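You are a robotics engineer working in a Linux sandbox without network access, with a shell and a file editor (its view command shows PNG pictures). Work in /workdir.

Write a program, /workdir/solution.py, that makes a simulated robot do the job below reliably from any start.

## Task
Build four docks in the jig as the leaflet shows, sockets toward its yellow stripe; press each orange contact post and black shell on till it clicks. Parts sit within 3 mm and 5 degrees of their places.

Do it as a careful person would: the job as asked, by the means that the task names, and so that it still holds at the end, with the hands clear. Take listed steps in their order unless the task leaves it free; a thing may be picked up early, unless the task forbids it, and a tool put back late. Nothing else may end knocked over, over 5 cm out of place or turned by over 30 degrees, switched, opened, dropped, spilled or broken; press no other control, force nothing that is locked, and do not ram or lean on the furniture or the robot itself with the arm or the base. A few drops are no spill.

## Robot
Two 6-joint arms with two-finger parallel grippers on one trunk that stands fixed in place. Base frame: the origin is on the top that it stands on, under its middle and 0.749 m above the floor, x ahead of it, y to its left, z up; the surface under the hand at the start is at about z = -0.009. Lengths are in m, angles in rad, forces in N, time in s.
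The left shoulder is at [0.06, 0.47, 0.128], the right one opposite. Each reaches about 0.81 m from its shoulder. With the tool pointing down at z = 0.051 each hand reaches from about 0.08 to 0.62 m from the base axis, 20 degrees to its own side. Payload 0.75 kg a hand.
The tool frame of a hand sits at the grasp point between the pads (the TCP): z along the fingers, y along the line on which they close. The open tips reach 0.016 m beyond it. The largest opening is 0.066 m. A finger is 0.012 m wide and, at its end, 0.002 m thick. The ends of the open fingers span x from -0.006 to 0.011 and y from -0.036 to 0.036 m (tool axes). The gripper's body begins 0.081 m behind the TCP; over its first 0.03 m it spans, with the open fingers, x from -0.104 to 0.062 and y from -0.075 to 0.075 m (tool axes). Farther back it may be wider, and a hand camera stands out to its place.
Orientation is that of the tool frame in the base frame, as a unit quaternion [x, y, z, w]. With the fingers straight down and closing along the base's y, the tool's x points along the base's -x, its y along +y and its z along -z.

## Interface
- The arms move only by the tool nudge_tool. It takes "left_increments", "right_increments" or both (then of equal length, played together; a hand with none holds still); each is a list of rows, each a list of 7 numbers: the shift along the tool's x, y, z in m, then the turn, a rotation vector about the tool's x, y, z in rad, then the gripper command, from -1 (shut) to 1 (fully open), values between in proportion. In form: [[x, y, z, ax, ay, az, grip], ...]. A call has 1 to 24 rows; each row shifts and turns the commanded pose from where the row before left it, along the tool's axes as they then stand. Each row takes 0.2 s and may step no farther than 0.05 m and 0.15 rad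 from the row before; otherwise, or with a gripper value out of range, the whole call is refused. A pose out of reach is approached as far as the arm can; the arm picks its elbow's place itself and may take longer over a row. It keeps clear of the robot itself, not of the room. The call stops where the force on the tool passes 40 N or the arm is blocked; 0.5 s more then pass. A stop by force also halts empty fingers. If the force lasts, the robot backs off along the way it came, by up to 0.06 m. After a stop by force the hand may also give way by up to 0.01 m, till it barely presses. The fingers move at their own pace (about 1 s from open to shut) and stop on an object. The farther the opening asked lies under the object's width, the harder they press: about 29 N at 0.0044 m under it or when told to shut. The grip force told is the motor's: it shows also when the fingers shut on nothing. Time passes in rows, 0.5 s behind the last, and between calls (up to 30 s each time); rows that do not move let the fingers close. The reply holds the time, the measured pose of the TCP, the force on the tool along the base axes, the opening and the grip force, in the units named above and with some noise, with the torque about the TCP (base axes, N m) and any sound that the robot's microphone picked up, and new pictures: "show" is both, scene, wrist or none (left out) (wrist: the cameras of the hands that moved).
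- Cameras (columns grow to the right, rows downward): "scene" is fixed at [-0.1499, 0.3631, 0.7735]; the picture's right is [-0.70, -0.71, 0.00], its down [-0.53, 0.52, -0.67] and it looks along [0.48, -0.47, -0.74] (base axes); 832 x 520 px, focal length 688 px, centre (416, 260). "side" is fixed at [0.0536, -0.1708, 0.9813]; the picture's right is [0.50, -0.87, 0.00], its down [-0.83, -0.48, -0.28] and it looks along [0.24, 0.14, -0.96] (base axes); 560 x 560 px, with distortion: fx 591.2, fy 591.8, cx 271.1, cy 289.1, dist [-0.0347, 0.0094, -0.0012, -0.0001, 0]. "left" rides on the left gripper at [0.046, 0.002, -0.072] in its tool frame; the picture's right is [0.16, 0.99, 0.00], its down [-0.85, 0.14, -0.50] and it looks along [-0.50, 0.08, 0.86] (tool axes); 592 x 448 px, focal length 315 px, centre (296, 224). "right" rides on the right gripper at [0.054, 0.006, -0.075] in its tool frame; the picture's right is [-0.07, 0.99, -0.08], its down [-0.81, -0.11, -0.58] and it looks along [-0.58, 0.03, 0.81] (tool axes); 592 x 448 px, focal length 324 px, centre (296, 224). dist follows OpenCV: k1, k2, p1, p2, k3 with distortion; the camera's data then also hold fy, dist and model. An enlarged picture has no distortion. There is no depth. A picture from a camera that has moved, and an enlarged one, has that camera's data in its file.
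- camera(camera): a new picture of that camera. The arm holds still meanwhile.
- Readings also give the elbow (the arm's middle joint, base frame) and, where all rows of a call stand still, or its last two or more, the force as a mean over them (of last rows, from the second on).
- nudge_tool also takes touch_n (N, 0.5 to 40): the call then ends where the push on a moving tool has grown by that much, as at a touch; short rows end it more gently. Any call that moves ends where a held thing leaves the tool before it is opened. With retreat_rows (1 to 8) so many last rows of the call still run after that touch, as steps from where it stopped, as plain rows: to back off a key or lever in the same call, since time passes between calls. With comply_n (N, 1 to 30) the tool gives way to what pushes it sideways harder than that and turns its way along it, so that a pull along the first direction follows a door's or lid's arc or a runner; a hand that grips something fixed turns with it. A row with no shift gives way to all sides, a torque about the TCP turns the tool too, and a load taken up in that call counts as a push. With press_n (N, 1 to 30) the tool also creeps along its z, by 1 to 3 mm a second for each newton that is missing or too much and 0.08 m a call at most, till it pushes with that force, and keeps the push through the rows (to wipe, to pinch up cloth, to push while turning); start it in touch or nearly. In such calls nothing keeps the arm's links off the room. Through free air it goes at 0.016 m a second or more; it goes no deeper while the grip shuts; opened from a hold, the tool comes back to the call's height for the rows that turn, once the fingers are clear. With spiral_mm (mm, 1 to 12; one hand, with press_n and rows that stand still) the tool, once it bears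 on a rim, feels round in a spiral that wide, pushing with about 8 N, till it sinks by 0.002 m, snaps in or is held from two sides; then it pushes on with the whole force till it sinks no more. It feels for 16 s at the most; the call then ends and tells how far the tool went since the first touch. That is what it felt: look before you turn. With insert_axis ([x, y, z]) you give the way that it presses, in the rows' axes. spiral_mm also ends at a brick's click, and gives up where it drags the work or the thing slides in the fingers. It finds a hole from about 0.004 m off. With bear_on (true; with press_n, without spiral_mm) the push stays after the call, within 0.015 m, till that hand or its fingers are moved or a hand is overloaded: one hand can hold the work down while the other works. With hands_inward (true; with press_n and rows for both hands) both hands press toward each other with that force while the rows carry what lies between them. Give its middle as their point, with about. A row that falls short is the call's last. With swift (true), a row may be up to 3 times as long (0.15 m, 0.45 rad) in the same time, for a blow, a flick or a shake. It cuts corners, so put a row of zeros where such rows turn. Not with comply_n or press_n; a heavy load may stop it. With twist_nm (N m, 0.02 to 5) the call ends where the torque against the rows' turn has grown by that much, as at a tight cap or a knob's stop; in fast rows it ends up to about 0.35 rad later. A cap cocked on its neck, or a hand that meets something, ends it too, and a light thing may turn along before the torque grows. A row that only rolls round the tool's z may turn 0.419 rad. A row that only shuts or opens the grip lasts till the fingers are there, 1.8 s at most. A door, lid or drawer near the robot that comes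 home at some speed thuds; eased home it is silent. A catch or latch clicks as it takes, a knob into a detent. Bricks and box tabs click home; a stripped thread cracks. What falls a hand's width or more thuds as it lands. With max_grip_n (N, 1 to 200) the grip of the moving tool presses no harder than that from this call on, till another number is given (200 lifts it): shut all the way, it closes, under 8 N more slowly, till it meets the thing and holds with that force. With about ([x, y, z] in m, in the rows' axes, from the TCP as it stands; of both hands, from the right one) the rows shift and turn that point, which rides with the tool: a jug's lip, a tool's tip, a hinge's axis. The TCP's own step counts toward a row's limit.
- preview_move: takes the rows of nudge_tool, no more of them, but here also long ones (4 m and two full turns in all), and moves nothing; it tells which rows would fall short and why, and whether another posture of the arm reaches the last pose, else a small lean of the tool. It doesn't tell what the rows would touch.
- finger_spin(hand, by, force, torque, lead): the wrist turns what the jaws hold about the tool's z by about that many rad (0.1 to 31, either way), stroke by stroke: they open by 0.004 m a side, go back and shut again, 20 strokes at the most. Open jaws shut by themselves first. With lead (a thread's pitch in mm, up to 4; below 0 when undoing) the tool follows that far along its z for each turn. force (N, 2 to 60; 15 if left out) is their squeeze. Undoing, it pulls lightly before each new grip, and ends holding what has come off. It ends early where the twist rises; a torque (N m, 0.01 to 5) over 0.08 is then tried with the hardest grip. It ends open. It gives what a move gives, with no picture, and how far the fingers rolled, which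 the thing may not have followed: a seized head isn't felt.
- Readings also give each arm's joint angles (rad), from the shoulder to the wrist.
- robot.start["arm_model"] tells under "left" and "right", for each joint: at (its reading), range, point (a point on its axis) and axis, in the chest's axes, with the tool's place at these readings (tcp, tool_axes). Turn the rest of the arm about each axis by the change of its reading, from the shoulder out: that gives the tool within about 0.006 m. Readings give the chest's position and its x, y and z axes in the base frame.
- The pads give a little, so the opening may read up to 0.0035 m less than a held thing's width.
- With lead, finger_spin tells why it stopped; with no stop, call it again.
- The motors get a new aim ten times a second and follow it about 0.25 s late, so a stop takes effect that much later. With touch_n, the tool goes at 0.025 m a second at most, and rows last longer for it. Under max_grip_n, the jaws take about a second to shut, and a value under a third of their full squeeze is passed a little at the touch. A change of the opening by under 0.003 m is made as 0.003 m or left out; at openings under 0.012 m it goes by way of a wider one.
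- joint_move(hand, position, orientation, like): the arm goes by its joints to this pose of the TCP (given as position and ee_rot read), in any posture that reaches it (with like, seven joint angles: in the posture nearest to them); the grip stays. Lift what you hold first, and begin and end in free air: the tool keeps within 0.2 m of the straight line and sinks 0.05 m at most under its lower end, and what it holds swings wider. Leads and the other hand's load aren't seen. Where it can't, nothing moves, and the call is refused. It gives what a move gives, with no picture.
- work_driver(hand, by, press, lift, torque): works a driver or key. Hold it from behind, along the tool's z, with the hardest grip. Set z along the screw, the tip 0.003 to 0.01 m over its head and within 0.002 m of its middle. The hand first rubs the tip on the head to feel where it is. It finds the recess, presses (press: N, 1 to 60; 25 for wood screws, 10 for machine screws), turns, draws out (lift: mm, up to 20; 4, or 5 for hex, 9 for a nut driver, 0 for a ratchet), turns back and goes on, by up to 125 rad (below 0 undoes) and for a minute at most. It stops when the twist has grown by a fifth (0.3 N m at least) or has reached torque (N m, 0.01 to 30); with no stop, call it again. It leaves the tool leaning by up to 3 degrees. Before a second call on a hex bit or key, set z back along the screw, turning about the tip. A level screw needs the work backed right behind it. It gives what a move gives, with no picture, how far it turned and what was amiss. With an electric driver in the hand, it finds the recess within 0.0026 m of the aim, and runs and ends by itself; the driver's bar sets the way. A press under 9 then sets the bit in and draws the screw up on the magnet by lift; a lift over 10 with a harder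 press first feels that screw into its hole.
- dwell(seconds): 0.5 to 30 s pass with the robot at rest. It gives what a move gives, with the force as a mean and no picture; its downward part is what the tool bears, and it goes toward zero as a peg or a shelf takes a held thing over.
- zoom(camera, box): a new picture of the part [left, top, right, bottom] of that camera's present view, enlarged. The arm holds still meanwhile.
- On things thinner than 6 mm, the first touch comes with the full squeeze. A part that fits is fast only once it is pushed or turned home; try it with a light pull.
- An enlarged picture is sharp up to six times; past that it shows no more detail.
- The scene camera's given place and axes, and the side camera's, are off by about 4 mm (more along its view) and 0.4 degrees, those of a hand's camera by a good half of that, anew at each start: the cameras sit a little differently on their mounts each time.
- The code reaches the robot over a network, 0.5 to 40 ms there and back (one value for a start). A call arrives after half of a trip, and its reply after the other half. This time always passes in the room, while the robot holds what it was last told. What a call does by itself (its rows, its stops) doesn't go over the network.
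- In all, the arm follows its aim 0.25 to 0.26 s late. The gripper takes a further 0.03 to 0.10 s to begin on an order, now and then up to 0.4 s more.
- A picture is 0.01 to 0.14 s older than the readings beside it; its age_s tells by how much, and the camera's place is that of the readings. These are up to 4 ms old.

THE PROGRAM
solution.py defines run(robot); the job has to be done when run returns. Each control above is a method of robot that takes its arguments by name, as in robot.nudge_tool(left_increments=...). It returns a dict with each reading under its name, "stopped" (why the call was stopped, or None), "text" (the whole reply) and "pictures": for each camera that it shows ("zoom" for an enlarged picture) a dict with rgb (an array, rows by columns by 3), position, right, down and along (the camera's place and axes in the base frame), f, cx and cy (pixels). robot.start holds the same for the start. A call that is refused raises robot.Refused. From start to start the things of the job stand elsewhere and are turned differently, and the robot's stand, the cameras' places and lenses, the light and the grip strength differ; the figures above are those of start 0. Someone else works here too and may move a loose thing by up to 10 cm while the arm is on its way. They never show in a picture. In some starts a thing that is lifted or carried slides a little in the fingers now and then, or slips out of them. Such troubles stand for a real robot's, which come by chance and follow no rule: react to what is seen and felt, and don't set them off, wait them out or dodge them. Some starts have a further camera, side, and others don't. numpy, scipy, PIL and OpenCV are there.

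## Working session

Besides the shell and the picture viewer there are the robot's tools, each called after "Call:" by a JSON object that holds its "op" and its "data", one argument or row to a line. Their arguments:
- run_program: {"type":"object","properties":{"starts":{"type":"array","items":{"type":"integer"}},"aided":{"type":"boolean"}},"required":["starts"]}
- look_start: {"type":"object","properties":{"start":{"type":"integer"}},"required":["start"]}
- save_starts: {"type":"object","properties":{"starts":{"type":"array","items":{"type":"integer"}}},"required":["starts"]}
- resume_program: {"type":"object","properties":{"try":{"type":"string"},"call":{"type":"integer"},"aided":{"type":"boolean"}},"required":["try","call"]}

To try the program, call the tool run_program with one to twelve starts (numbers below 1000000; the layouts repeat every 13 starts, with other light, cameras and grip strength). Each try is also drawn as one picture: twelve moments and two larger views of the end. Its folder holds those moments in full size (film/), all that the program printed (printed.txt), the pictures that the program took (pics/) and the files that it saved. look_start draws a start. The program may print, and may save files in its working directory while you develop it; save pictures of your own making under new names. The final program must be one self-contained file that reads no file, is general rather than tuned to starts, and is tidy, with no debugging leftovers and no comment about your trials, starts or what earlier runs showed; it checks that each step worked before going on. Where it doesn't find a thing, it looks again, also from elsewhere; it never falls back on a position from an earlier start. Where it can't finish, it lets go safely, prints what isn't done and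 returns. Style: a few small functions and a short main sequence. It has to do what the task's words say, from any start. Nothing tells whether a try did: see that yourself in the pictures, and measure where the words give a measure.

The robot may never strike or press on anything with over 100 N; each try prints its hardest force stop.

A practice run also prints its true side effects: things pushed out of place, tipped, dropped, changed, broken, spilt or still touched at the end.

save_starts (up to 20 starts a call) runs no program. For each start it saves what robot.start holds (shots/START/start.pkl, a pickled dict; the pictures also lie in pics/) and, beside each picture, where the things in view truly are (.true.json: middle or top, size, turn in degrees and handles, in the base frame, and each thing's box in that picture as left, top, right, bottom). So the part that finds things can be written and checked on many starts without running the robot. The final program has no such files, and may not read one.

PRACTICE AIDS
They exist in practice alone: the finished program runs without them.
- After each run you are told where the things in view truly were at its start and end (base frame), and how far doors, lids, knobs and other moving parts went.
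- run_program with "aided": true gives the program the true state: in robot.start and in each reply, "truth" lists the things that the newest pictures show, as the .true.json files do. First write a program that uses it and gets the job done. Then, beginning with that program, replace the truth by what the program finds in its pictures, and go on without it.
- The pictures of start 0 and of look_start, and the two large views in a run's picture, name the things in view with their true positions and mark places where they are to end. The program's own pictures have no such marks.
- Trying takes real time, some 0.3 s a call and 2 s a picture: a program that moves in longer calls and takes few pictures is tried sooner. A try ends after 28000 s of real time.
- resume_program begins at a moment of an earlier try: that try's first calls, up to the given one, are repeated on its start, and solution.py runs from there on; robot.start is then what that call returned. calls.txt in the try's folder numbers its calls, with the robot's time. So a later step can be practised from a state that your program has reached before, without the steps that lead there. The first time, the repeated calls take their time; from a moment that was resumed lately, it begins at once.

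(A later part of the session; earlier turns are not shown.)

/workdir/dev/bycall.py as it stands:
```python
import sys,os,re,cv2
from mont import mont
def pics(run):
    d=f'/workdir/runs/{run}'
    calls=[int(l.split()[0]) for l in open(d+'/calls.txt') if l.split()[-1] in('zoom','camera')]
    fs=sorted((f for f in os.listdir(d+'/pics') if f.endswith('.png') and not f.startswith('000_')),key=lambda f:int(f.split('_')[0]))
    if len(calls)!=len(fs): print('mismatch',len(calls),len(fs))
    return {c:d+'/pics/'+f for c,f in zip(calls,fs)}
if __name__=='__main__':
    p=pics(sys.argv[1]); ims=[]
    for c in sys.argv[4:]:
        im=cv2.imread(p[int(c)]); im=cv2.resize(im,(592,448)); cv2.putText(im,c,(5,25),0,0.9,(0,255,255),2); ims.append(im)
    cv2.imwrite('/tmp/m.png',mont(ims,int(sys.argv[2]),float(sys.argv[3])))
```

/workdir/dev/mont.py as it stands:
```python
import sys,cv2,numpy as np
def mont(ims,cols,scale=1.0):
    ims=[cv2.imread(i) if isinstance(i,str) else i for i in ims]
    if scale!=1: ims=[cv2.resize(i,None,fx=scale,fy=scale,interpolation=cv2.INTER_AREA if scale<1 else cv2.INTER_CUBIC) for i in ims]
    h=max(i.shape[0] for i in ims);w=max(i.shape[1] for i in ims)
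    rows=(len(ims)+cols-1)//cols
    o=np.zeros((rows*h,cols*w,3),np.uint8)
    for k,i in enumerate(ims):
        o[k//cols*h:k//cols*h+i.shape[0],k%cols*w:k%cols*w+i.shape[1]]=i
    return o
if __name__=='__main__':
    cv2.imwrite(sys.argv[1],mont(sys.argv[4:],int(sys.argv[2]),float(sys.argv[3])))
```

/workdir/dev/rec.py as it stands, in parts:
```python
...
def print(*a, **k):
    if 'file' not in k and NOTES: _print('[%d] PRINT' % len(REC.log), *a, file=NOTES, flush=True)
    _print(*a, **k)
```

```bash
cd /workdir/dev; python - <<'E'
L=[l.split() for l in open('/workdir/runs/050_start509/calls.txt')]
s=''
for l in L:
    if l[0].isdigit() and 840<int(l[0])<1000: s+= (' %s:'%l[0] if int(l[0])%10==0 else '')+l[-1][0]
print(s)
E
sed -n 60,154p ../src/b_shapes.py; cat ../src/d_arm.py
```

```text
znnnnznnz 850:nznznznnnn 860:nnznznnnnn 870:nnnznznnnn 880:nnnnnnjnnc 890:znnnnznnzn 900:nnnnnnnnnz 910:nnnnnnnnjn 920:cncznczzzn 930:nczncnnnjn 940:nncznncncz 950:njnnncnncn 960:cznnncncnn 970:cncznnnjnn 980:cnncnczznn 990:ncncnncnnc
        hidden = np.zeros(len(points), bool)
        for planes in self.solids:
            near, far = (place @ planes[:, :3].T + planes[:, 3] - margin for place in (eye, points))
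            share = near / (near - far + 1e-12)
            enters = np.where(near > 0, np.where(far >= 0, 2, share), 0).max(1)
            hidden |= enters < np.where((near <= 0) & (far > 0), share, 1).min(1)
        return hidden

    def showing(self, eye):
        """The samples that show as edges from the eye."""
        one, other = ((unit(eye - self.points) * face).sum(1) for face in self.faces)
        chosen = np.flatnonzero(((one > 0) != (other > 0)) | (self.sharp & (np.minimum(one, other) > 0.15)))
        return chosen[~self.hides(eye, self.raised[chosen], -0.03)]

    def distance(self, points):
        """About how far each of the points lies outside the shape."""
        return np.min([(points @ planes[:, :3].T + planes[:, 3]).max(-1) for planes in self.solids], 0)


def finger_shape(width):
    """The fingers in the hand's frame: origin between their tips, z toward the wrist, y across."""
    return Shape([[outline(4.98, 0.84, 0, 0, 0, side * (width / 2 + 0.77)),
                   outline(15.8, 7.63, 39.24, 0, 3.02, side * (width / 2 + 11.33))] for side in (1, -1)], creases=False)


def body_shape(width):
    """The rest of the hand, with its camera, in the same frame."""
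    roots = [[outline(half, 9, z, 0, 2, side * (width / 2 + out))
              for half, z, out in ((16, 39, 11), (29, 65, 15), (24, 95, 13))] for side in (1, -1)]
    blocks = [box(21, 76, 95, 120), box(38, 38, 120, 240), box(12, 14, 86, 130, 0, -49), box(50, 30, 117, 175, 0, 67)]
    return Shape(roots + blocks, step=5)


def jig_shape(scale):
    lugs = [box(2.59, 5.01, 0, 2.23, 0, nest + x, y) for nest in NESTS for x in (-23.83, 23.83) for y in (-20.38, 20.38)]
    lugs += [box(11.17, 2.61, 0, 2.23, 0, nest, y) for nest in NESTS for y in (-34.33, 34.33)]
    return Shape([box(145.6, 48.37, -11.6, 0, 0, 0, 1.57), [outline(141.6, 5.22, 0.05, 0, 0, 44.68)], *lugs], scale, 2.0)


def tray_shape(scale):
    """What stands out from the tray: its rim and the stands on which the parts come."""
    rim = [piece for side in (1, -1) for piece in (box(341, 1.7, TRAY, TRAY + 3.5, 0, 0, 71.4 + side * 126),
                                                   box(1.7, 126, TRAY, TRAY + 3.5, 0, side * 339, 71.4))]
    stands = [piece for k in range(4) for piece in ([circle(6.55, z, 44.3 * k - 151.2, 87) for z in (TRAY, TRAY + 4)],
                                                    box(7.5, 5.6, TRAY, TRAY + 4.7, 0, 42.6 * k + 24.2, 87),
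                                                    box(13, 20, TRAY, TRAY + 6, 0, 68.4 * k - 101.4, 153))]
    return Shape(rim + stands, scale, 2.0)


def leaflet_shape(scale):
    """The room behind the tray in which the leaflet leans."""
    return Shape([[outline(300, 100, TABLE, 0, 0, 305), outline(300, 25, 310, 0, 0, 380)]], scale, 30)


def robot_shape(arms):
    """The pole and the arms' feet, in the base frame."""
    pole = [[circle(radius, z) for z in (-20, top)] for radius, top in ((58, 45), (38, 110), (22, 600))]
    feet = [piece for x, y, _ in (arm.chain.points[1] for arm in arms)
            for piece in (box(104, 104, -20, 15, 0, x, y), [circle(88, z, x, y) for z in (0, 90)])]
    return Shape(pole + feet, step=10)


def plate_shape(scale):
    pegs = [[circle(2.08, 2.5, 0, 10.55), circle(2.08, 16.5, 0, 10.55), circle(0.94, 18.8, 0, 10.55)],
            [circle(1.73, 2.5, 8.6, -22.38), circle(1.73, 9.15, 8.6, -22.38), circle(0.94, 12.05, 8.6, -22.38)]]
    pairs = [piece for side in (1, -1) for piece in (box(0.95, 18.8, 2.5, 8.2, 0, side * 16.96),
                                                     box(11.27, 1.77, 2.5, 4.63, 0, 0, side * 20.05),
                                                     box(2.8, 0.37, 2.5, 6.6, 0, -9.5, side * 28.25))]
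    return Shape([box(20.5, 31, 0, 2.5, 4.6), [outline(9.47, 2.57, 2.55, 0, 2.86, 25.68)], *pegs, *pairs], scale)


def board_shape(scale):
    marks = [outline(5.0, 3.08, 9.8, 0, 0, -8.41), circle(2.78, 1.45, 0, 10.52), circle(2.47, 1.45, 8.61, -22.32)]
    marks += [circle(0.97, 1.45, x, y) for x, y in ((11.94, 23.26), (-11.94, 23.26), (-11.94, -23.26), (11.94, -16.03))]
    return Shape([box(14.11, 26, 0, 1.4), box(7.53, 5.64, 1.4, 9.77, 0, 0, -8.41), box(3.61, 2.84, 1.4, 4.08, 0, 0, 24.86),
                  box(2.83, 2.38, 1.4, 2.36, 0, -2.88, -20.31), *[[mark] for mark in marks]], scale, 0.8)


def ring_shape(scale):
    return Shape([[circle(9.05, 0), circle(9.05, 7.6)], [circle(2.64, 7.65)], [circle(2.64, -0.05)[::-1]]], scale, 0.6)


def post_shape(scale):
    body = [outline(6.6 - bevel, 4.23 - bevel, z, 0.71 - bevel)
            for bevel, z in ((0.5, 7.02), (0, 7.52), (0, 25.31), (0.5, 25.81))]
    pins = [[circle(0.71, z, x) for z in (25.81, 31.74)] for x in (-3.02, 3.02)]
    return Shape([body, box(4.6, 2.66, 0, 7.02), *pins], scale, 0.5)


def shell_shape(scale):
    walls = [outline(20.7, 31.1, 0, 4.25), outline(20.71, 31.11, 3.63, 4.25),
             outline(15.42, 28.35, 34.81, 4.69, slope=0.162), outline(14.59, 27.48, 36.73, 3.78, slope=0.162)]
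    marks = [outline(12.97, 25.84, 36.73, 2.15, slope=0.162), outline(5.05, 2.03, 35.35, 0, 0, -8.53, 0.162),
             outline(7.13, 9.64, 35.35, 1.5, 1.9, 12.22, 0.162)]
    return Shape([walls, *[[mark] for mark in marks]], scale)


# ---------------------------------------------------------------- arms

TIPS = pose(np.diag([-1, 1, -1]), (4.48, 0, 15.24))   # the hand's frame in the robot's tool frame
JOINTS = [0, 1, 3, 4, 5, 6]                           # the readings that are real joints
STIFFNESS = np.array([43, 265, 200, 10, 37, 10])      # of each joint, in N m per rad
WIDE, RELEASE = 66, 6                                 # the fingers' full opening, and how far they open to let go
JOINT_SETS = sorted((np.flatnonzero(used) for used in itertools.product((0, 1), repeat=6) if any(used)),
                    key=lambda used: np.array([5, 4, 5, 1, 1, 1])[used].sum())   # the finest movers first


class Trouble(Exception):
    """A step did not go as planned."""


def angle_about(axis, start, end):
    return np.arctan2(np.linalg.det([axis, start, end]), start @ end - (start @ axis) * (end @ axis))


class Chain:
    """The links and joints of an arm as the robot describes them, in the base frame."""

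    def __init__(self, model, chest):
        self.at, self.limits, points, axes = (np.array(model[key])[JOINTS] for key in ("at", "range", "point", "axis"))
        self.points, self.axes = (points + chest) * 1e3, unit(axes)
        self.home = frame_from(model["tool_axes"], np.add(model["tcp"], chest)) @ TIPS

    def links(self, angles):
        frames = [np.eye(4)]
        for axis, point, change in zip(self.axes, self.points, angles - self.at):
            rot = cv2.Rodrigues(axis * change)[0]
            frames.append(frames[-1] @ pose(rot, point - rot @ point))
        return frames

    def hand(self, angles):
        return self.links(angles)[-1] @ self.home

    def levers(self, angles):
        """How fast each joint lifts the hand's weight, in m per rad."""
        frames = self.links(angles)
        weight = apply(frames[-1] @ self.home, (20, 0, 135))
        return np.array([np.linalg.det([(frame[:3, :3] @ axis)[:2], (weight - apply(frame, point))[:2]])
                         for frame, axis, point in zip(frames, self.axes, self.points)]) / 1e3

    def angles(self, hand):
        """The elbow-up joint angles for a pose of the hand, or None if it is too far."""
        def spun(joint, change):
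            return cv2.Rodrigues(self.axes[joint] * change)[0]
        motion, axes = hand @ inv(self.home), self.axes
        upper, lower = self.points[2] - self.points[1], self.points[4] - self.points[2]
        wrist = apply(motion, self.points[4]) - self.points[1]
        bend = (wrist @ wrist - upper @ upper - lower @ lower) / (2 * norm(upper) * norm(lower))
        if abs(bend) > 1:
            return None
        waist = angle_about(axes[0], upper + lower, wrist)
        elbow = np.arccos(bend) - angle_about(axes[2], upper, lower)
        shoulder = angle_about(axes[1], upper + spun(2, elbow) @ lower, spun(0, -waist) @ wrist)
        rest = (spun(0, waist) @ spun(1, shoulder) @ spun(2, elbow)).T @ motion[:3, :3]
        pitch = np.arccos(np.clip(axes[3] @ rest @ axes[5], -1, 1)) - self.at[4]
        roll = angle_about(axes[3], spun(4, pitch) @ axes[5], rest @ axes[5])
        twist = angle_about(axes[5], axes[4], (spun(3, roll) @ spun(4, pitch)).T @ rest @ axes[4])
        return (self.at + (waist, shoulder, elbow, roll, pitch, twist) + np.pi) % (2 * np.pi) - np.pi


class Arm:
    """An arm with its camera. Once it is calibrated, its poses are in the jig's frame."""

    def __init__(self, robot, name):
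        self.robot, self.name, self.side = robot, name, 1 if name == "left" else -1
        self.chain = Chain(robot.start["arm_model"][name], (0, 0, robot.start["chest position"][2]))
        self.lens = robot.start["pictures"][name]
        self.mount = inv(self.chain.home) @ frame_from([self.lens[key] for key in ("right", "down", "along")],
                                                       self.lens["position"])
        self.base, self.offsets, self.sag = np.eye(4), np.zeros(6), np.zeros(6)
        self.trim = np.eye(4)                                      # a correction that holds near the present pose
        self.grey = np.full(3, 90.0)                               # the tray's colour in this camera
        self.lag = np.array([0, 28, 0, 0, 0, 0]) / 1e3            # the middle of each joint's dead band
        self.friction = np.array([2.7, 20, 7.5, 3, 4.5, 3]) / 1e3  # and half its width
        self.opening, self.aim, self.clicked = WIDE, None, False
        self.read(robot.start)

    def ask(self, control, **details):
        try:
            return getattr(self.robot, control)(**details)
        except self.robot.Refused as refusal:
            raise Trouble(f"the robot refused: {refusal}") from refusal

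    def read(self, reply):
        """Takes in the readings; the tool's position is read more finely than the joints."""
        self.reply, self.width = reply, reply[self.name + "_width"] * 1e3
        angles = np.array(reply[self.name + "_joint angles"])[JOINTS]
        place, *nudged = ((self.chain.hand(angles + step) @ inv(TIPS))[:3, 3] for step in np.eye(7, 6, -1) / 1e3)
        rates, miss = nudged - place, np.array(reply[self.name + "_position"]) * 1e3 - place
        self.angles = angles + rates @ np.linalg.solve(rates.T @ rates + 0.02 * np.eye(3), miss) / 1e3
        self.clicked |= any(sound in str(reply.get("heard")) for sound in ("snap", "click"))

    @property
    def hand(self):
        return self.hand_at(self.angles)

    @property
    def force(self):
        return norm(self.reply[self.name + "_wrist_force"])

    @property
    def holding(self):
        return self.opening == 0 and self.width > 4

    def bend(self, angles):
        """How far the joints truly stand from their readings."""
        return self.offsets + self.sag * self.chain.levers(angles)

    def hand_at(self, angles):
        return self.trim @ self.base @ self.chain.hand(angles + self.bend(angles))

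    def angles_for(self, hand, margin=0.0):
        """The joint readings at which the hand truly has this pose, or None if it is out of reach."""
        angles = self.chain.angles(inv(self.trim @ self.base) @ hand)
        if angles is None:
            return None
        angles = angles - self.bend(angles - self.offsets)
        outward = np.array([np.cos(angles[0]), -self.side * np.sin(angles[0]), 0])
        elbow = self.chain.points[1] + 300 * np.sin(angles[1]) * outward
        room = np.r_[angles - self.chain.limits[:, 0] - 0.04, self.chain.limits[:, 1] - angles - 0.04,
                     angles[2] - 0.19, angles[4] - 0.34, (WALL - apply(self.base, elbow)[0]) / 150]
        return angles if room.min() > margin else None

    def reaches(self, *hands):
        return all(self.angles_for(hand, 0.08) is not None for hand in hands)

    def eased(self, hand, point=None):
        """The pose, leaning about its tips or another point as far as the arm's reach needs."""
        point = hand[:3, 3] if point is None else point
        across = unit(np.cross(point - apply(self.base, self.chain.points[1]), (0, 0, 1)))
        for lean in sorted(range(-40, 60, 4), key=abs):
            leaning = shift(*point) @ turn(*across * lean * DEG) @ shift(*-point) @ hand
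            if self.reaches(leaning):
                return leaning
        raise Trouble(f"a place is out of the {self.name} arm's reach")

    def jump(self, hand):
        """Goes through free air to a pose in the base frame, which also makes the motors' aim known."""
        tool, aim = hand @ inv(TIPS), self.chain.angles(hand)
        self.read(self.ask("joint_move", hand=self.name, position=(tool[:3, 3] / 1e3).tolist(),
                           orientation=Rotation.from_matrix(tool[:3, :3]).as_quat().tolist(),
                           like=np.insert(aim, 2, 0).tolist()))
        self.aim = aim

    def play(self, aims, **details):
        """Gives the motors these aims, in rows that are short enough."""
        aims = [row for last, aim in zip([self.aim, *aims], aims)
                for row in np.linspace(last, aim, 2 + int(abs(aim - last) @ (13, 13, 11, 7, 7, 7)))[1:]]
        tools = [self.chain.hand(aim) @ inv(TIPS) for aim in (self.aim, *aims)]
        steps = [between(np.eye(4), inv(last) @ tool) for last, tool in zip(tools, tools[1:])]
        rows = [np.r_[step[:3] / 1e3, step[3:], 2 * self.opening / WIDE - 1].tolist() for step in steps]
        for first in range(0, len(rows), 24):
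            self.read(self.ask("nudge_tool", **{self.name + "_increments": rows[first:first + 24]}, **details))
            if self.reply["stopped"] or "out of reach" in self.reply["text"]:
                self.aim = self.angles
                raise Trouble(f"the {self.name} arm stopped: {self.reply['stopped'] or 'out of reach'}")
        self.aim = aims[-1]

    def grip(self, opening, force=200):
        self.opening = min(opening, WIDE)
        self.play([self.aim] * 4, max_grip_n=force)

    def aim_for(self, angles, ways):
        """The aim that brings the joints to these angles when they come moving these ways."""
        droop = np.array([0, 0.075, 0, 0, 0, 0]) * self.chain.levers(angles)
        return angles + self.lag + droop + ways * self.friction

    def follow(self, path, learn=True):
        """Leads the joints along a path against their friction, and learns from where they end."""
        start, steps = self.angles, np.diff([self.angles, *path], axis=0)
        ways = np.clip(steps / 1e-4, -1, 1)
        aims = [self.aim_for(start, 0.7 * ways[0]), *map(self.aim_for, path, ways)]
        self.play([*aims[len(path) == 1:], aims[-1]])
        if learn:
            whole = (path[-1] - self.angles) * abs(ways[-1])
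            miss = np.clip(whole, -0.008, 0.008)
            if len(path) > 20:   # a long path ends in free air, where a large miss is not due to a touch
                self.lag += 0.4 * (whole - miss)
            stuck = (abs(self.angles - start) < 7e-4) & (miss * ways[-1] > 0)
            miss += 2e-3 * ways[-1] * stuck
            self.lag += 0.3 * miss
            self.friction += 0.06 * miss * ways[-1]

    def trace(self, way, goal, pace, learn=True):
        """Leads the tips along a way to a pose, at pace mm a row and slower at both ends."""
        start, end = self.angles, self.angles_for(goal)
        if end is None:
            raise Trouble(f"a pose is out of the {self.name} arm's reach")
        length, path = lengths(way)[-1], []
        rows = int(1.6 * max(length / pace, abs(end - start).sum() / 0.1)) + 3
        shares = (1 - np.cos(np.linspace(0, np.pi, rows)[1:-1])) / 2
        for share, place in zip(shares, along(way, shares * length)):
            hand = pose(self.hand_at(start + share * (end - start))[:3, :3], place)
            angles = self.angles_for(hand, -0.03)
            path.append(self.angles_for(self.eased(hand)) if angles is None else angles)
        self.follow([*path, end], learn)

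    def go(self, goal, pace=30.0, learn=True):
        self.trace(np.array([self.hand[:3, 3], goal[:3, 3]]), goal, pace, learn)

    def lift(self, height):
        self.go(self.eased(shift(z=height - self.hand[2, 3]) @ self.hand), pace=4)

    def withdraw(self):
        """Frees the fingers and lifts them clear."""
        self.grip(max(self.opening, self.width + RELEASE * self.holding))
        self.lift(max(60, self.hand[2, 3] + 10))
        self.jump(self.chain.hand(self.angles))

    def rates(self, point):
        """How each joint moves a frame that rides with the hand."""
        return np.transpose([between(self.hand @ point, self.hand_at(self.angles + step) @ point) * 1e3
                             for step in np.eye(6) / 1e3])

    def settle(self, goal, slack, point=np.eye(4)):
        """Nudges as few and as fine joints as will do, till a frame in the hand is within slack of its goal."""
        misses = []
        for leeway in np.linspace(1, 1.6, 14):
            miss = between(self.hand @ point, goal @ point) / slack
            misses.append(miss)
            if abs(miss).max() < leeway or (len(misses) > 4 and np.max(misses[-5:], 0)[2] < -1):
                break
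            rates, step = self.rates(point) / np.array(slack)[:, None], np.zeros(6)
            for joints in JOINT_SETS:
                change = np.linalg.lstsq(rates[:, joints], miss)[0]
                if abs(rates[:, joints] @ change - miss).max() < 0.8:
                    break
            step[joints] = change
            self.follow([self.angles + step * min(1, 0.04 / abs(step).max())])

    def push(self, force):
        """Bears straight down with about so many N from where the hand is; 0 lets the arm go slack."""
        levers = -self.rates(np.eye(4))[2] / 1e3
        aim = self.aim_for(self.angles, np.clip(force * levers, -1, 1)) + force * levers / STIFFNESS
        self.play([*np.linspace(self.aim, aim, 4)[1:], aim])

    def view_of(self, picture):
        return View(picture, self.hand @ self.mount, [(finger_shape(self.width + 2.5), self.hand)])

    def look(self, points=None, margin=0.0):
        """A new picture, enlarged on these points and so many mm around them."""
        if points is None:
            return self.view_of(self.ask("camera", camera=self.name)["pictures"][self.name])
        whole = self.view_of(self.lens)
        pixels, rim = whole.pixels(points), margin * whole.per_mm(np.mean(points, 0))
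        low, high = np.clip([pixels.min(0) - rim, pixels.max(0) + rim], 0, whole.size)
        half = whole.size * max(1 / 6, *((high - low) / whole.size)) / 2
        middle = np.clip((low + high) / 2, half, whole.size - half)
        frame = np.r_[middle - half, middle + half].round().astype(int).tolist()
        return self.view_of(self.ask("zoom", camera=self.name, box=frame)["pictures"]["zoom"])

    def facing(self, target, distance, yaw=0.0, tilt=(0.0, 0.0)):
        """The pose that has a place in the clear part of the picture."""
        sight = apply(self.mount, distance * np.array([0, -np.sin(23 * DEG), np.cos(23 * DEG)]))
        return self.eased(shift(*target) @ turn(*tilt) @ turn(z=np.pi / 2 + yaw) @ shift(*-sight), np.array(target))

    def rest(self):
        """The pose, in the base frame, in which the hand is out of the way."""
        return shift(260, self.side * 430, 190)
```

```bash
cd /workdir/dev; python bycall.py 050_start509 3 0.9 890 895 898 909 920 922; grep -v zoom ../runs/050_start509/calls.txt | awk '$1>905 && $1<925'
```

```text
906 1935.5 s nudge_tool
907 1936.8 s nudge_tool
908 1939.0 s nudge_tool
910 1941.5 s nudge_tool
911 1946.9 s nudge_tool
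912 1952.2 s nudge_tool
913 1957.6 s nudge_tool
914 1963.0 s nudge_tool
915 1969.0 s nudge_tool
916 1970.3 s nudge_tool
917 1972.3 s nudge_tool
918 1973.1 s joint_move
919 1975.8 s nudge_tool
920 1975.9 s camera
921 1979.7 s nudge_tool
922 1979.8 s camera
924 1985.5 s nudge_tool
```

View /tmp/m.png

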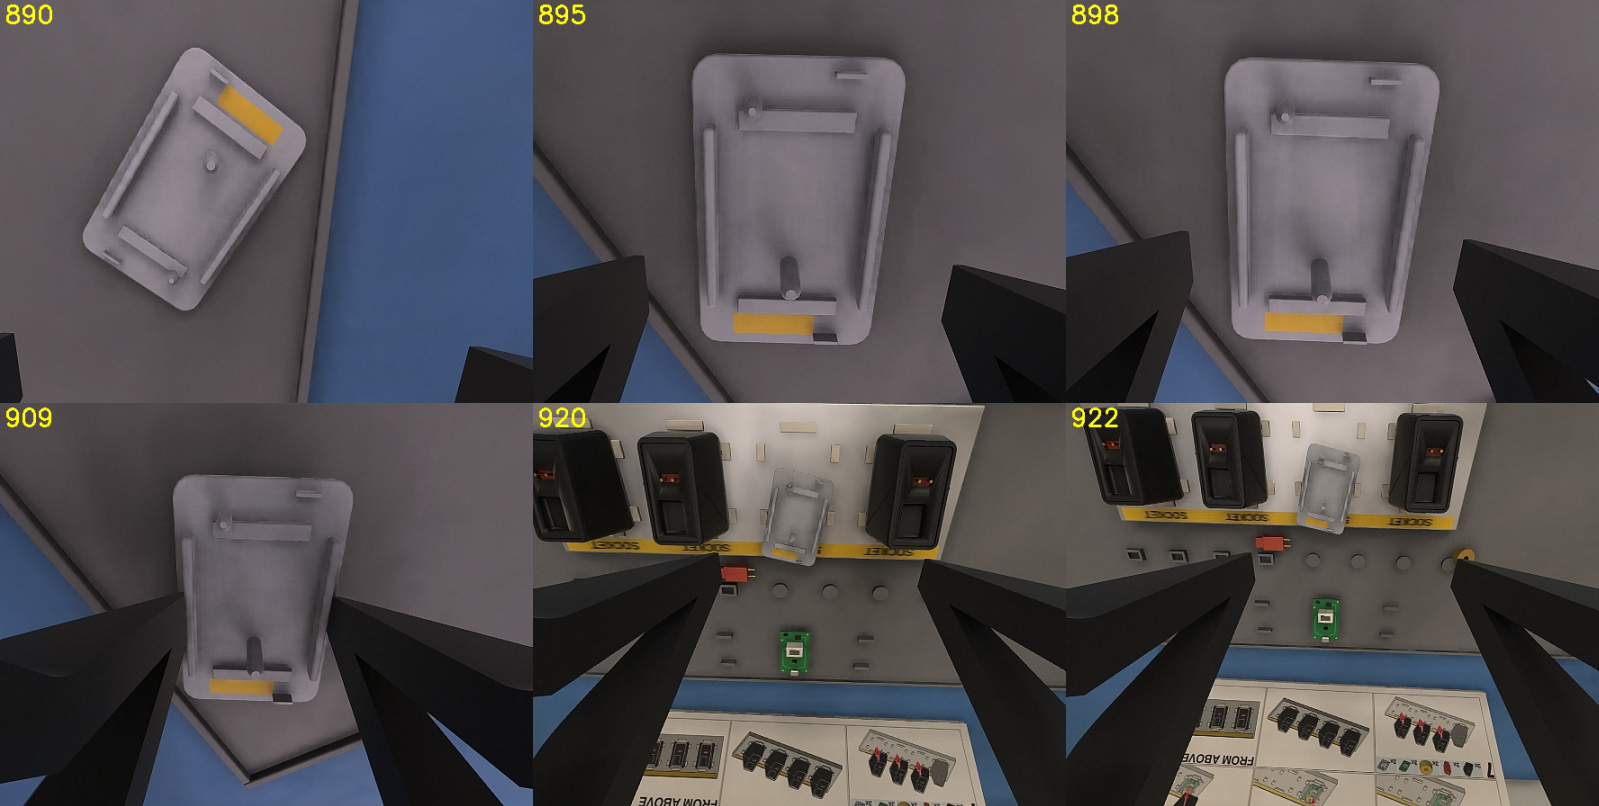

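```bash
cd /workdir/dev; cat build.sh; cat mr6.py; cat resume.txt; cat ed.py; cat ../src/g_plan.py; cat ../src/e_calib.py
```

```text
#!/bin/bash
# usage: build.sh [dev files...]
cd /workdir; cat src/*.py > solution.py
for f in "$@"; do cat dev/$f.py >> solution.py; done
python -c "import ast;ast.parse(open('/workdir/solution.py').read())"; wc -l solution.py
def set_up(robot):
    b = restore()[0]
    for a in b.arms:
        a.lag[1] = 0.014; a.jump(a.chain.hand(a.angles))
    return b
/workdir/dev/s412.pkl
def _p(f): return '/workdir/'+(f if '/' in f else 'src/'+f+'.py')
def sub(f,a,b):
    f=_p(f);s=open(f).read();assert a in s,a;open(f,'w').write(s.replace(a,b))
def cut(f,a,b,new):
    f=_p(f);s=open(f).read();i=s.index(a);j=s.index(b,i+1) if b else len(s);open(f,'w').write(s[:i]+new+s[j:])


# ---------------------------------------------------------------- planning

SEATING_LEAN, MOST_LEAN = 25 * DEG, 54 * DEG   # how far a hand may lean at a seat, and elsewhere


@dataclass(eq=False)
class Move:
    cost: float
    arm: Arm
    part: Part
    grip: Grip
    goal: np.ndarray
    opening: float   # of the fingers as they come to take it


@functools.cache
def hand_shapes(opening):
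    return finger_shape(opening), body_shape(opening)


def gap(one, one_at, other, other_at):
    """About how far apart two shapes are; 30 stands for any more."""
    gaps = [30.0]
    for solid, wires, relative in ((one, other, inv(one_at) @ other_at), (other, one, inv(other_at) @ one_at)):
        points = apply(relative, wires.points)
        near = ((points > solid.corners.min(0) - 20) & (points < solid.corners.max(0) + 20)).all(1)
        if near.any():
            gaps.append(solid.distance(points[near]).min())
    return min(gaps)


def crowding(bench, part, opening, hand):
    """How near the hand comes to anything but the part, as a cost that is 10 when it touches; a blocked view costs too."""
    fingers, body = hand_shapes(round(opening))
    things = bench.fixtures + bench.around(hand[:3, 3], 90 + 200 * tilt_of(hand), part)
    lowest = min(apply(hand, body.corners), key=lambda corner: corner[2])
    gaps = [gap(fingers, hand, *thing) for thing in things] + [gap(body, hand, *thing) / 3 for thing in things]
    sight = apply(hand, np.r_[[(-49, 0, 88)], circle(8, 0)])
    hidden = sum(shape.hides(apply(inv(at), sight[0]), apply(inv(at), sight[1:]), 0).mean() for shape, at in things)
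    return 10 * np.exp(-np.r_[gaps, (lowest[2] - bench.floor(lowest)) / 3] / 1.2).sum() + 30 * hidden ** 2


def roomiest(bench, part, width, hand):
    """The cost of the best opening around this width at a pose of the hand, and that opening."""
    best, shut = (np.inf, width), crowding(bench, part, width + 1, hand)
    for spare, cost in ((14, 0), (9, 0.4), (5, 1.8)):
        if cost + shut < best[0]:
            opening = min(WIDE, width + spare)
            best = min(best, (cost + max(shut, crowding(bench, part, opening, hand)), opening))
    return best


def strain(bench, arm, hand):
    """How awkward a pose is for an arm, as a cost, which grows each time that it has been used in vain."""
    if not arm.reaches(hand, shift(z=32) @ hand, hand @ shift(z=22)):
        return np.inf
    angles = arm.angles_for(hand)
    used = sum(other is arm and norm(between(earlier, hand) / np.repeat((25, 0.4), 3)) < 1 for other, earlier in bench.tried)
    stretch = 5 * np.exp((0.27 - angles[2]) / 0.4)
    return 3 * tilt_of(hand) + 0.3 * (1 - hand[1, 0]) + stretch + 0.5 * abs(angles[3]) + used ** 2 / 2


class Planner:
    """Finds how a part can be brought to a nest, if need be by setting it down on the way."""

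    def __init__(self, bench, part, nest):
        self.bench, self.part, self.nest, self.known = bench, part, nest, {}
        self.set_goals([(bench.nests[nest] @ seat, 0.0) for seat in part.kind.seats], SEATING_LEAN)

    def recall(self, function, *details):
        """The function's value, worked out once for each pose, which is the last of its details."""
        key = (function, *details[:-1], (details[-1].round(2) + 0.0).tobytes())
            self.known[key] = function(*details)

    def holds(self, at, lean):
        """The ways to hold the part at a pose, with a first part of their cost."""
        ground = apply(at, self.part.kind.shape.corners)[:, 2].min()
        for grip in self.part.kind.grips:
            hand = at @ grip.hand
            if hand[2, 2] > np.cos(lean):
                scrape = ground - apply(hand, outline(5, grip.width / 2 + 6, 0))[:, 2].min()
                for arm in self.bench.arms:
                    cost = grip.cost + np.exp(min(scrape / 0.6, 9)) + self.recall(strain, self.bench, arm, hand)
                    if cost < 30:
                        yield cost, arm, grip

    def set_goals(self, goals, lean):
        """Takes the poses to aim for, each with the cost that is still to come from there."""
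        self.ends = {}
        for goal, onward in goals:
            for cost, arm, grip in self.holds(goal, lean):
                self.ends.setdefault((arm, grip), []).append((onward + cost, goal))

    def move_from(self, start, limit):
        """The cheapest move from a pose to any of the goals, or None."""
        options = [(first + second + norm((goal - start)[:2, 3]) / 300, arm, grip, goal)
                   for first, arm, grip in self.holds(start, MOST_LEAN) for second, goal in self.ends.get((arm, grip), ())]
        best = None
        for cost, arm, grip, goal in sorted(options, key=lambda option: option[0]):
            if cost > limit:
                break
            taking, opening = self.recall(roomiest, self.bench, self.part, grip.width, start @ grip.hand)
            if cost + taking < limit:
                cost += taking + self.recall(crowding, self.bench, self.part, grip.width + RELEASE, goal @ grip.hand)
                if cost < limit:
                    limit, best = cost, Move(cost, arm, self.part, grip, goal, opening)
        return best

    def free_spots(self):
        """Level places with room for the part, the most central first."""
        bench, shape = self.bench, self.part.kind.shape
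        room = Shape([[circle(shape.radius - 2, z) for z in (3, 40)]], step=3)
        places = [(x, 0) for nest, x in enumerate(NESTS) if nest != self.nest]
        places += [(side * x, y) for side in (1, -1)
                   for x, y in ((190, 0), (255, 20), (205, 110), (60, -100), (150, -100), (65, 113))]
        spots = [shift(*place, bench.floor(place)) for place in np.multiply(places, bench.scale)]
        return sorted((spot for spot in spots if all(gap(room, spot, *thing) > 0.5 for thing in bench.fixtures)
                       and all(gap(room, spot, *thing) > 8 for thing in bench.around(spot[:3, 3], 100, self.part))
                       and norm(bench.from_pole(spot[:3, 3])) > 165),
                      key=lambda spot: abs((inv(bench.arms[0].base) @ spot)[1, 3]))

    def stops(self, lie):
        """Poses on free spots in which the part lies so."""
        shape = self.part.kind.shape
        lie = shift(*-np.r_[apply(lie, shape.middle)[:2], apply(lie, shape.corners)[:, 2].min()]) @ lie
        turns = yawed((), 45 if tilt_of(self.part.pose) > 0.7 else 180)
        return [spot @ spun @ lie for spot in self.free_spots()[:6] for spun in turns]

    def add_stop(self, lie):
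        """Makes the goals those stops from which the present goals can be reached."""
        self.set_goals([(stop, move.cost + 3) for stop in self.stops(lie) if (move := self.move_from(stop, 25))], MOST_LEAN)


def plan_aside(bench, part, nest):
    """A move that takes a part out of a nest."""
    planner, lies = Planner(bench, part, nest), (np.eye(4), flattened(part.pose))
    planner.set_goals([(stop, 4 * tilt_of(lie)) for lie in lies for stop in planner.stops(lie)], MOST_LEAN)
    if move := planner.move_from(part.pose, 50):
        return move
    raise Trouble(f"a {part.kind.name} can't be taken out of nest {nest + 1}")


def best_move(bench, parts, nest):
    """The first move of the cheapest way to bring one of these parts to a nest, or None."""
    planners, best = [Planner(bench, part, nest) for part in parts], None
    for stops in range(3):
        for planner in planners:
            if stops:
                planner.add_stop(np.eye(4) if stops == 1 else flattened(planner.part.pose))
            best = planner.move_from(planner.part.pose, best.cost if best else 35 + 8 * stops) or best
        if best and best.cost < 10 + 7 * stops:
            break
    return best


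def plan(bench, parts, nest):
    """The next move that brings one of these parts toward a nest; those that lie on the jig go first."""
    for on_jig in (True, False):
        if move := best_move(bench, [part for part in parts if (bench.floor(part.middle) == 0) == on_jig], nest):
            return move
    raise Trouble(f"no {parts[0].kind.name} can be brought to nest {nest + 1}")


# ---------------------------------------------------------------- calibration

JIG_VIEWS = [(260, 0, 0, 0), (220, 0, 18, 0), (240, 30, -10, 18), (180, 0, -15, 0), (240, -30, 8, 0),
             (320, 0, 5, 25), (170, 25, 10, 25), (190, -15, 0, -12)]   # distance, then yaw and two tilts in degrees


def jig_by_stripe(view):
    """A first guess of the jig's pose from its long yellow stripe, if the whole of it shows."""
    places = level_grid((50, -350), (520, 350), 5)
    rgb, seen = view.colours(places), view.shows(places)
    yellow = cv2.morphologyEx(np.uint8(coloured(rgb / 90, "yellow") & (rgb[..., 1] > 1.6 * rgb[..., 2]) & seen),
                              cv2.MORPH_CLOSE, np.ones((3, 3)))
    inside = cv2.erode(np.uint8(seen), np.ones((5, 5))) > 0
    count, labels = cv2.connectedComponents(yellow)
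    for label in range(1, count):
        points = places[labels == label]
        middle, spread = points.mean(0), points - points.mean(0)
        if len(points) > 1200 and inside[labels == label].all() and 220 < np.ptp(points[:, 1]) < 360:
            slope = spread[:, 0] @ spread[:, 1] / (spread[:, 1] @ spread[:, 1])
            return shift(*middle) @ turn(z=-np.pi / 2 - np.arctan(slope)) @ shift(y=-44.6)
    return None


def find_jig(arm):
    """Sweeps the camera over the table till it sees the jig; gives the jig's pose in the camera's frame."""
    jig = jig_shape(1.0)
    for ahead, yaw in itertools.product((230, 160, 300), (0, 15 * DEG, -15 * DEG)):
        arm.go(shift(ahead, arm.side * 110, 270) @ turn(x=-arm.side * 12 * DEG) @ turn(z=yaw))
        view = arm.look()
        guess = jig_by_stripe(view)
        if guess is not None:
            stripe = guess @ shift(y=44.6)
            guesses = [shift(*(stripe - view.camera)[:3, 3] * farther) @ stripe @ turn(x, y) @ shift(y=-44.6)
                       for farther in np.arange(-0.12, 0.13, 0.02) for x in (-0.07, 0, 0.07) for y in (-0.07, 0, 0.07)]
            found, score = best_of(view.fit(jig, start, 6, (20, 20, 20, 0.2, 0.2, 0.2))
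                                   for start in view.search(jig, guesses, 15)[:3])
            if score > 0.5:
                return inv(view.camera) @ found
    raise Trouble("the jig was not found")


def solve_arms(sightings):
    """Fits the kit's scale, and each arm's place and joint errors, to its sightings of the jig."""
    def misses(values):
        out = [[(values[0] - 1) / 0.04]]
        for (arm, seen), own in zip(sightings.items(), values[1:].reshape(-1, 15)):
            arm.base, arm.offsets, arm.sag = turn(z=own[3]) @ shift(*own[:3] * 100), np.r_[0, own[4:9]], own[9:]
            out += [own[4:9] / 0.05, own[9:] / 0.03]
            for angles, jig in seen:
                out.append(between(np.eye(4), arm.hand_at(angles) @ arm.mount @ pose(jig[:3, :3], jig[:3, 3] * values[0]))
                           / (0.4, 0.4, 0.4, 0.005, 0.002, 0.002))
        return np.concatenate(out)
    first = np.r_[1, np.tile(np.r_[-2.5, 0, 0, np.pi / 2, np.zeros(11)], len(sightings))]
    best = least_squares(misses, least_squares(misses, first, ftol=1e-3).x, loss="soft_l1", ftol=1e-4).x
    misses(best)
    return best[0]


def sight_jig(arm):
    """Looks at the jig, and at the fingers, from many sides; gives the joint angles and the jig's pose each time."""
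    jig, given, mounts = find_jig(arm), arm.mount, []
    seen = [(arm.angles, jig)]
    for distance, yaw, pitch, roll in JIG_VIEWS:
        scale = solve_arms({arm: seen})
        arm.go(arm.facing((-arm.side * 40, 0, 0), distance, arm.side * yaw * DEG, (pitch * DEG, -arm.side * roll * DEG)))
        view, doubt = arm.look(), (10, 10, 10, 0.1, 0.1, 0.1)
        jig, score = view.find(jig_shape(scale), [turn(z=by * DEG) for by in (0, -1, 1, -2, 2)], 20, doubt, tries=1)
        jig, score = view.fit(jig_shape(scale), jig, 4, doubt)
        if score > 0.5:
            jig = inv(view.camera) @ jig
            seen.append((arm.angles, pose(jig[:3, :3], jig[:3, 3] / scale)))
        fingers, view.cover = finger_shape(arm.width), []
        guesses = [view.camera @ shift(z=farther) @ inv(given) for farther in (0, -3, 3, -6, 6)]
        hand, _ = view.find(fingers, guesses, 7, (3, 3, 3, 0.003, 0.003, 0.003))
        mounts.append(between(given, inv(hand) @ view.camera))
        arm.mount = moved(given, np.median(mounts, 0))
    arm.go(arm.base @ arm.rest())
    return seen


def calibrate(arms):
    """Ties both arms to the jig's frame; gives the scale of the kit."""
    for arm in arms:
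        arm.jump(arm.rest())
    scale = solve_arms({arm: sight_jig(arm) for arm in arms})
    for arm in arms:
        arm.read(arm.reply)
    return scale
```

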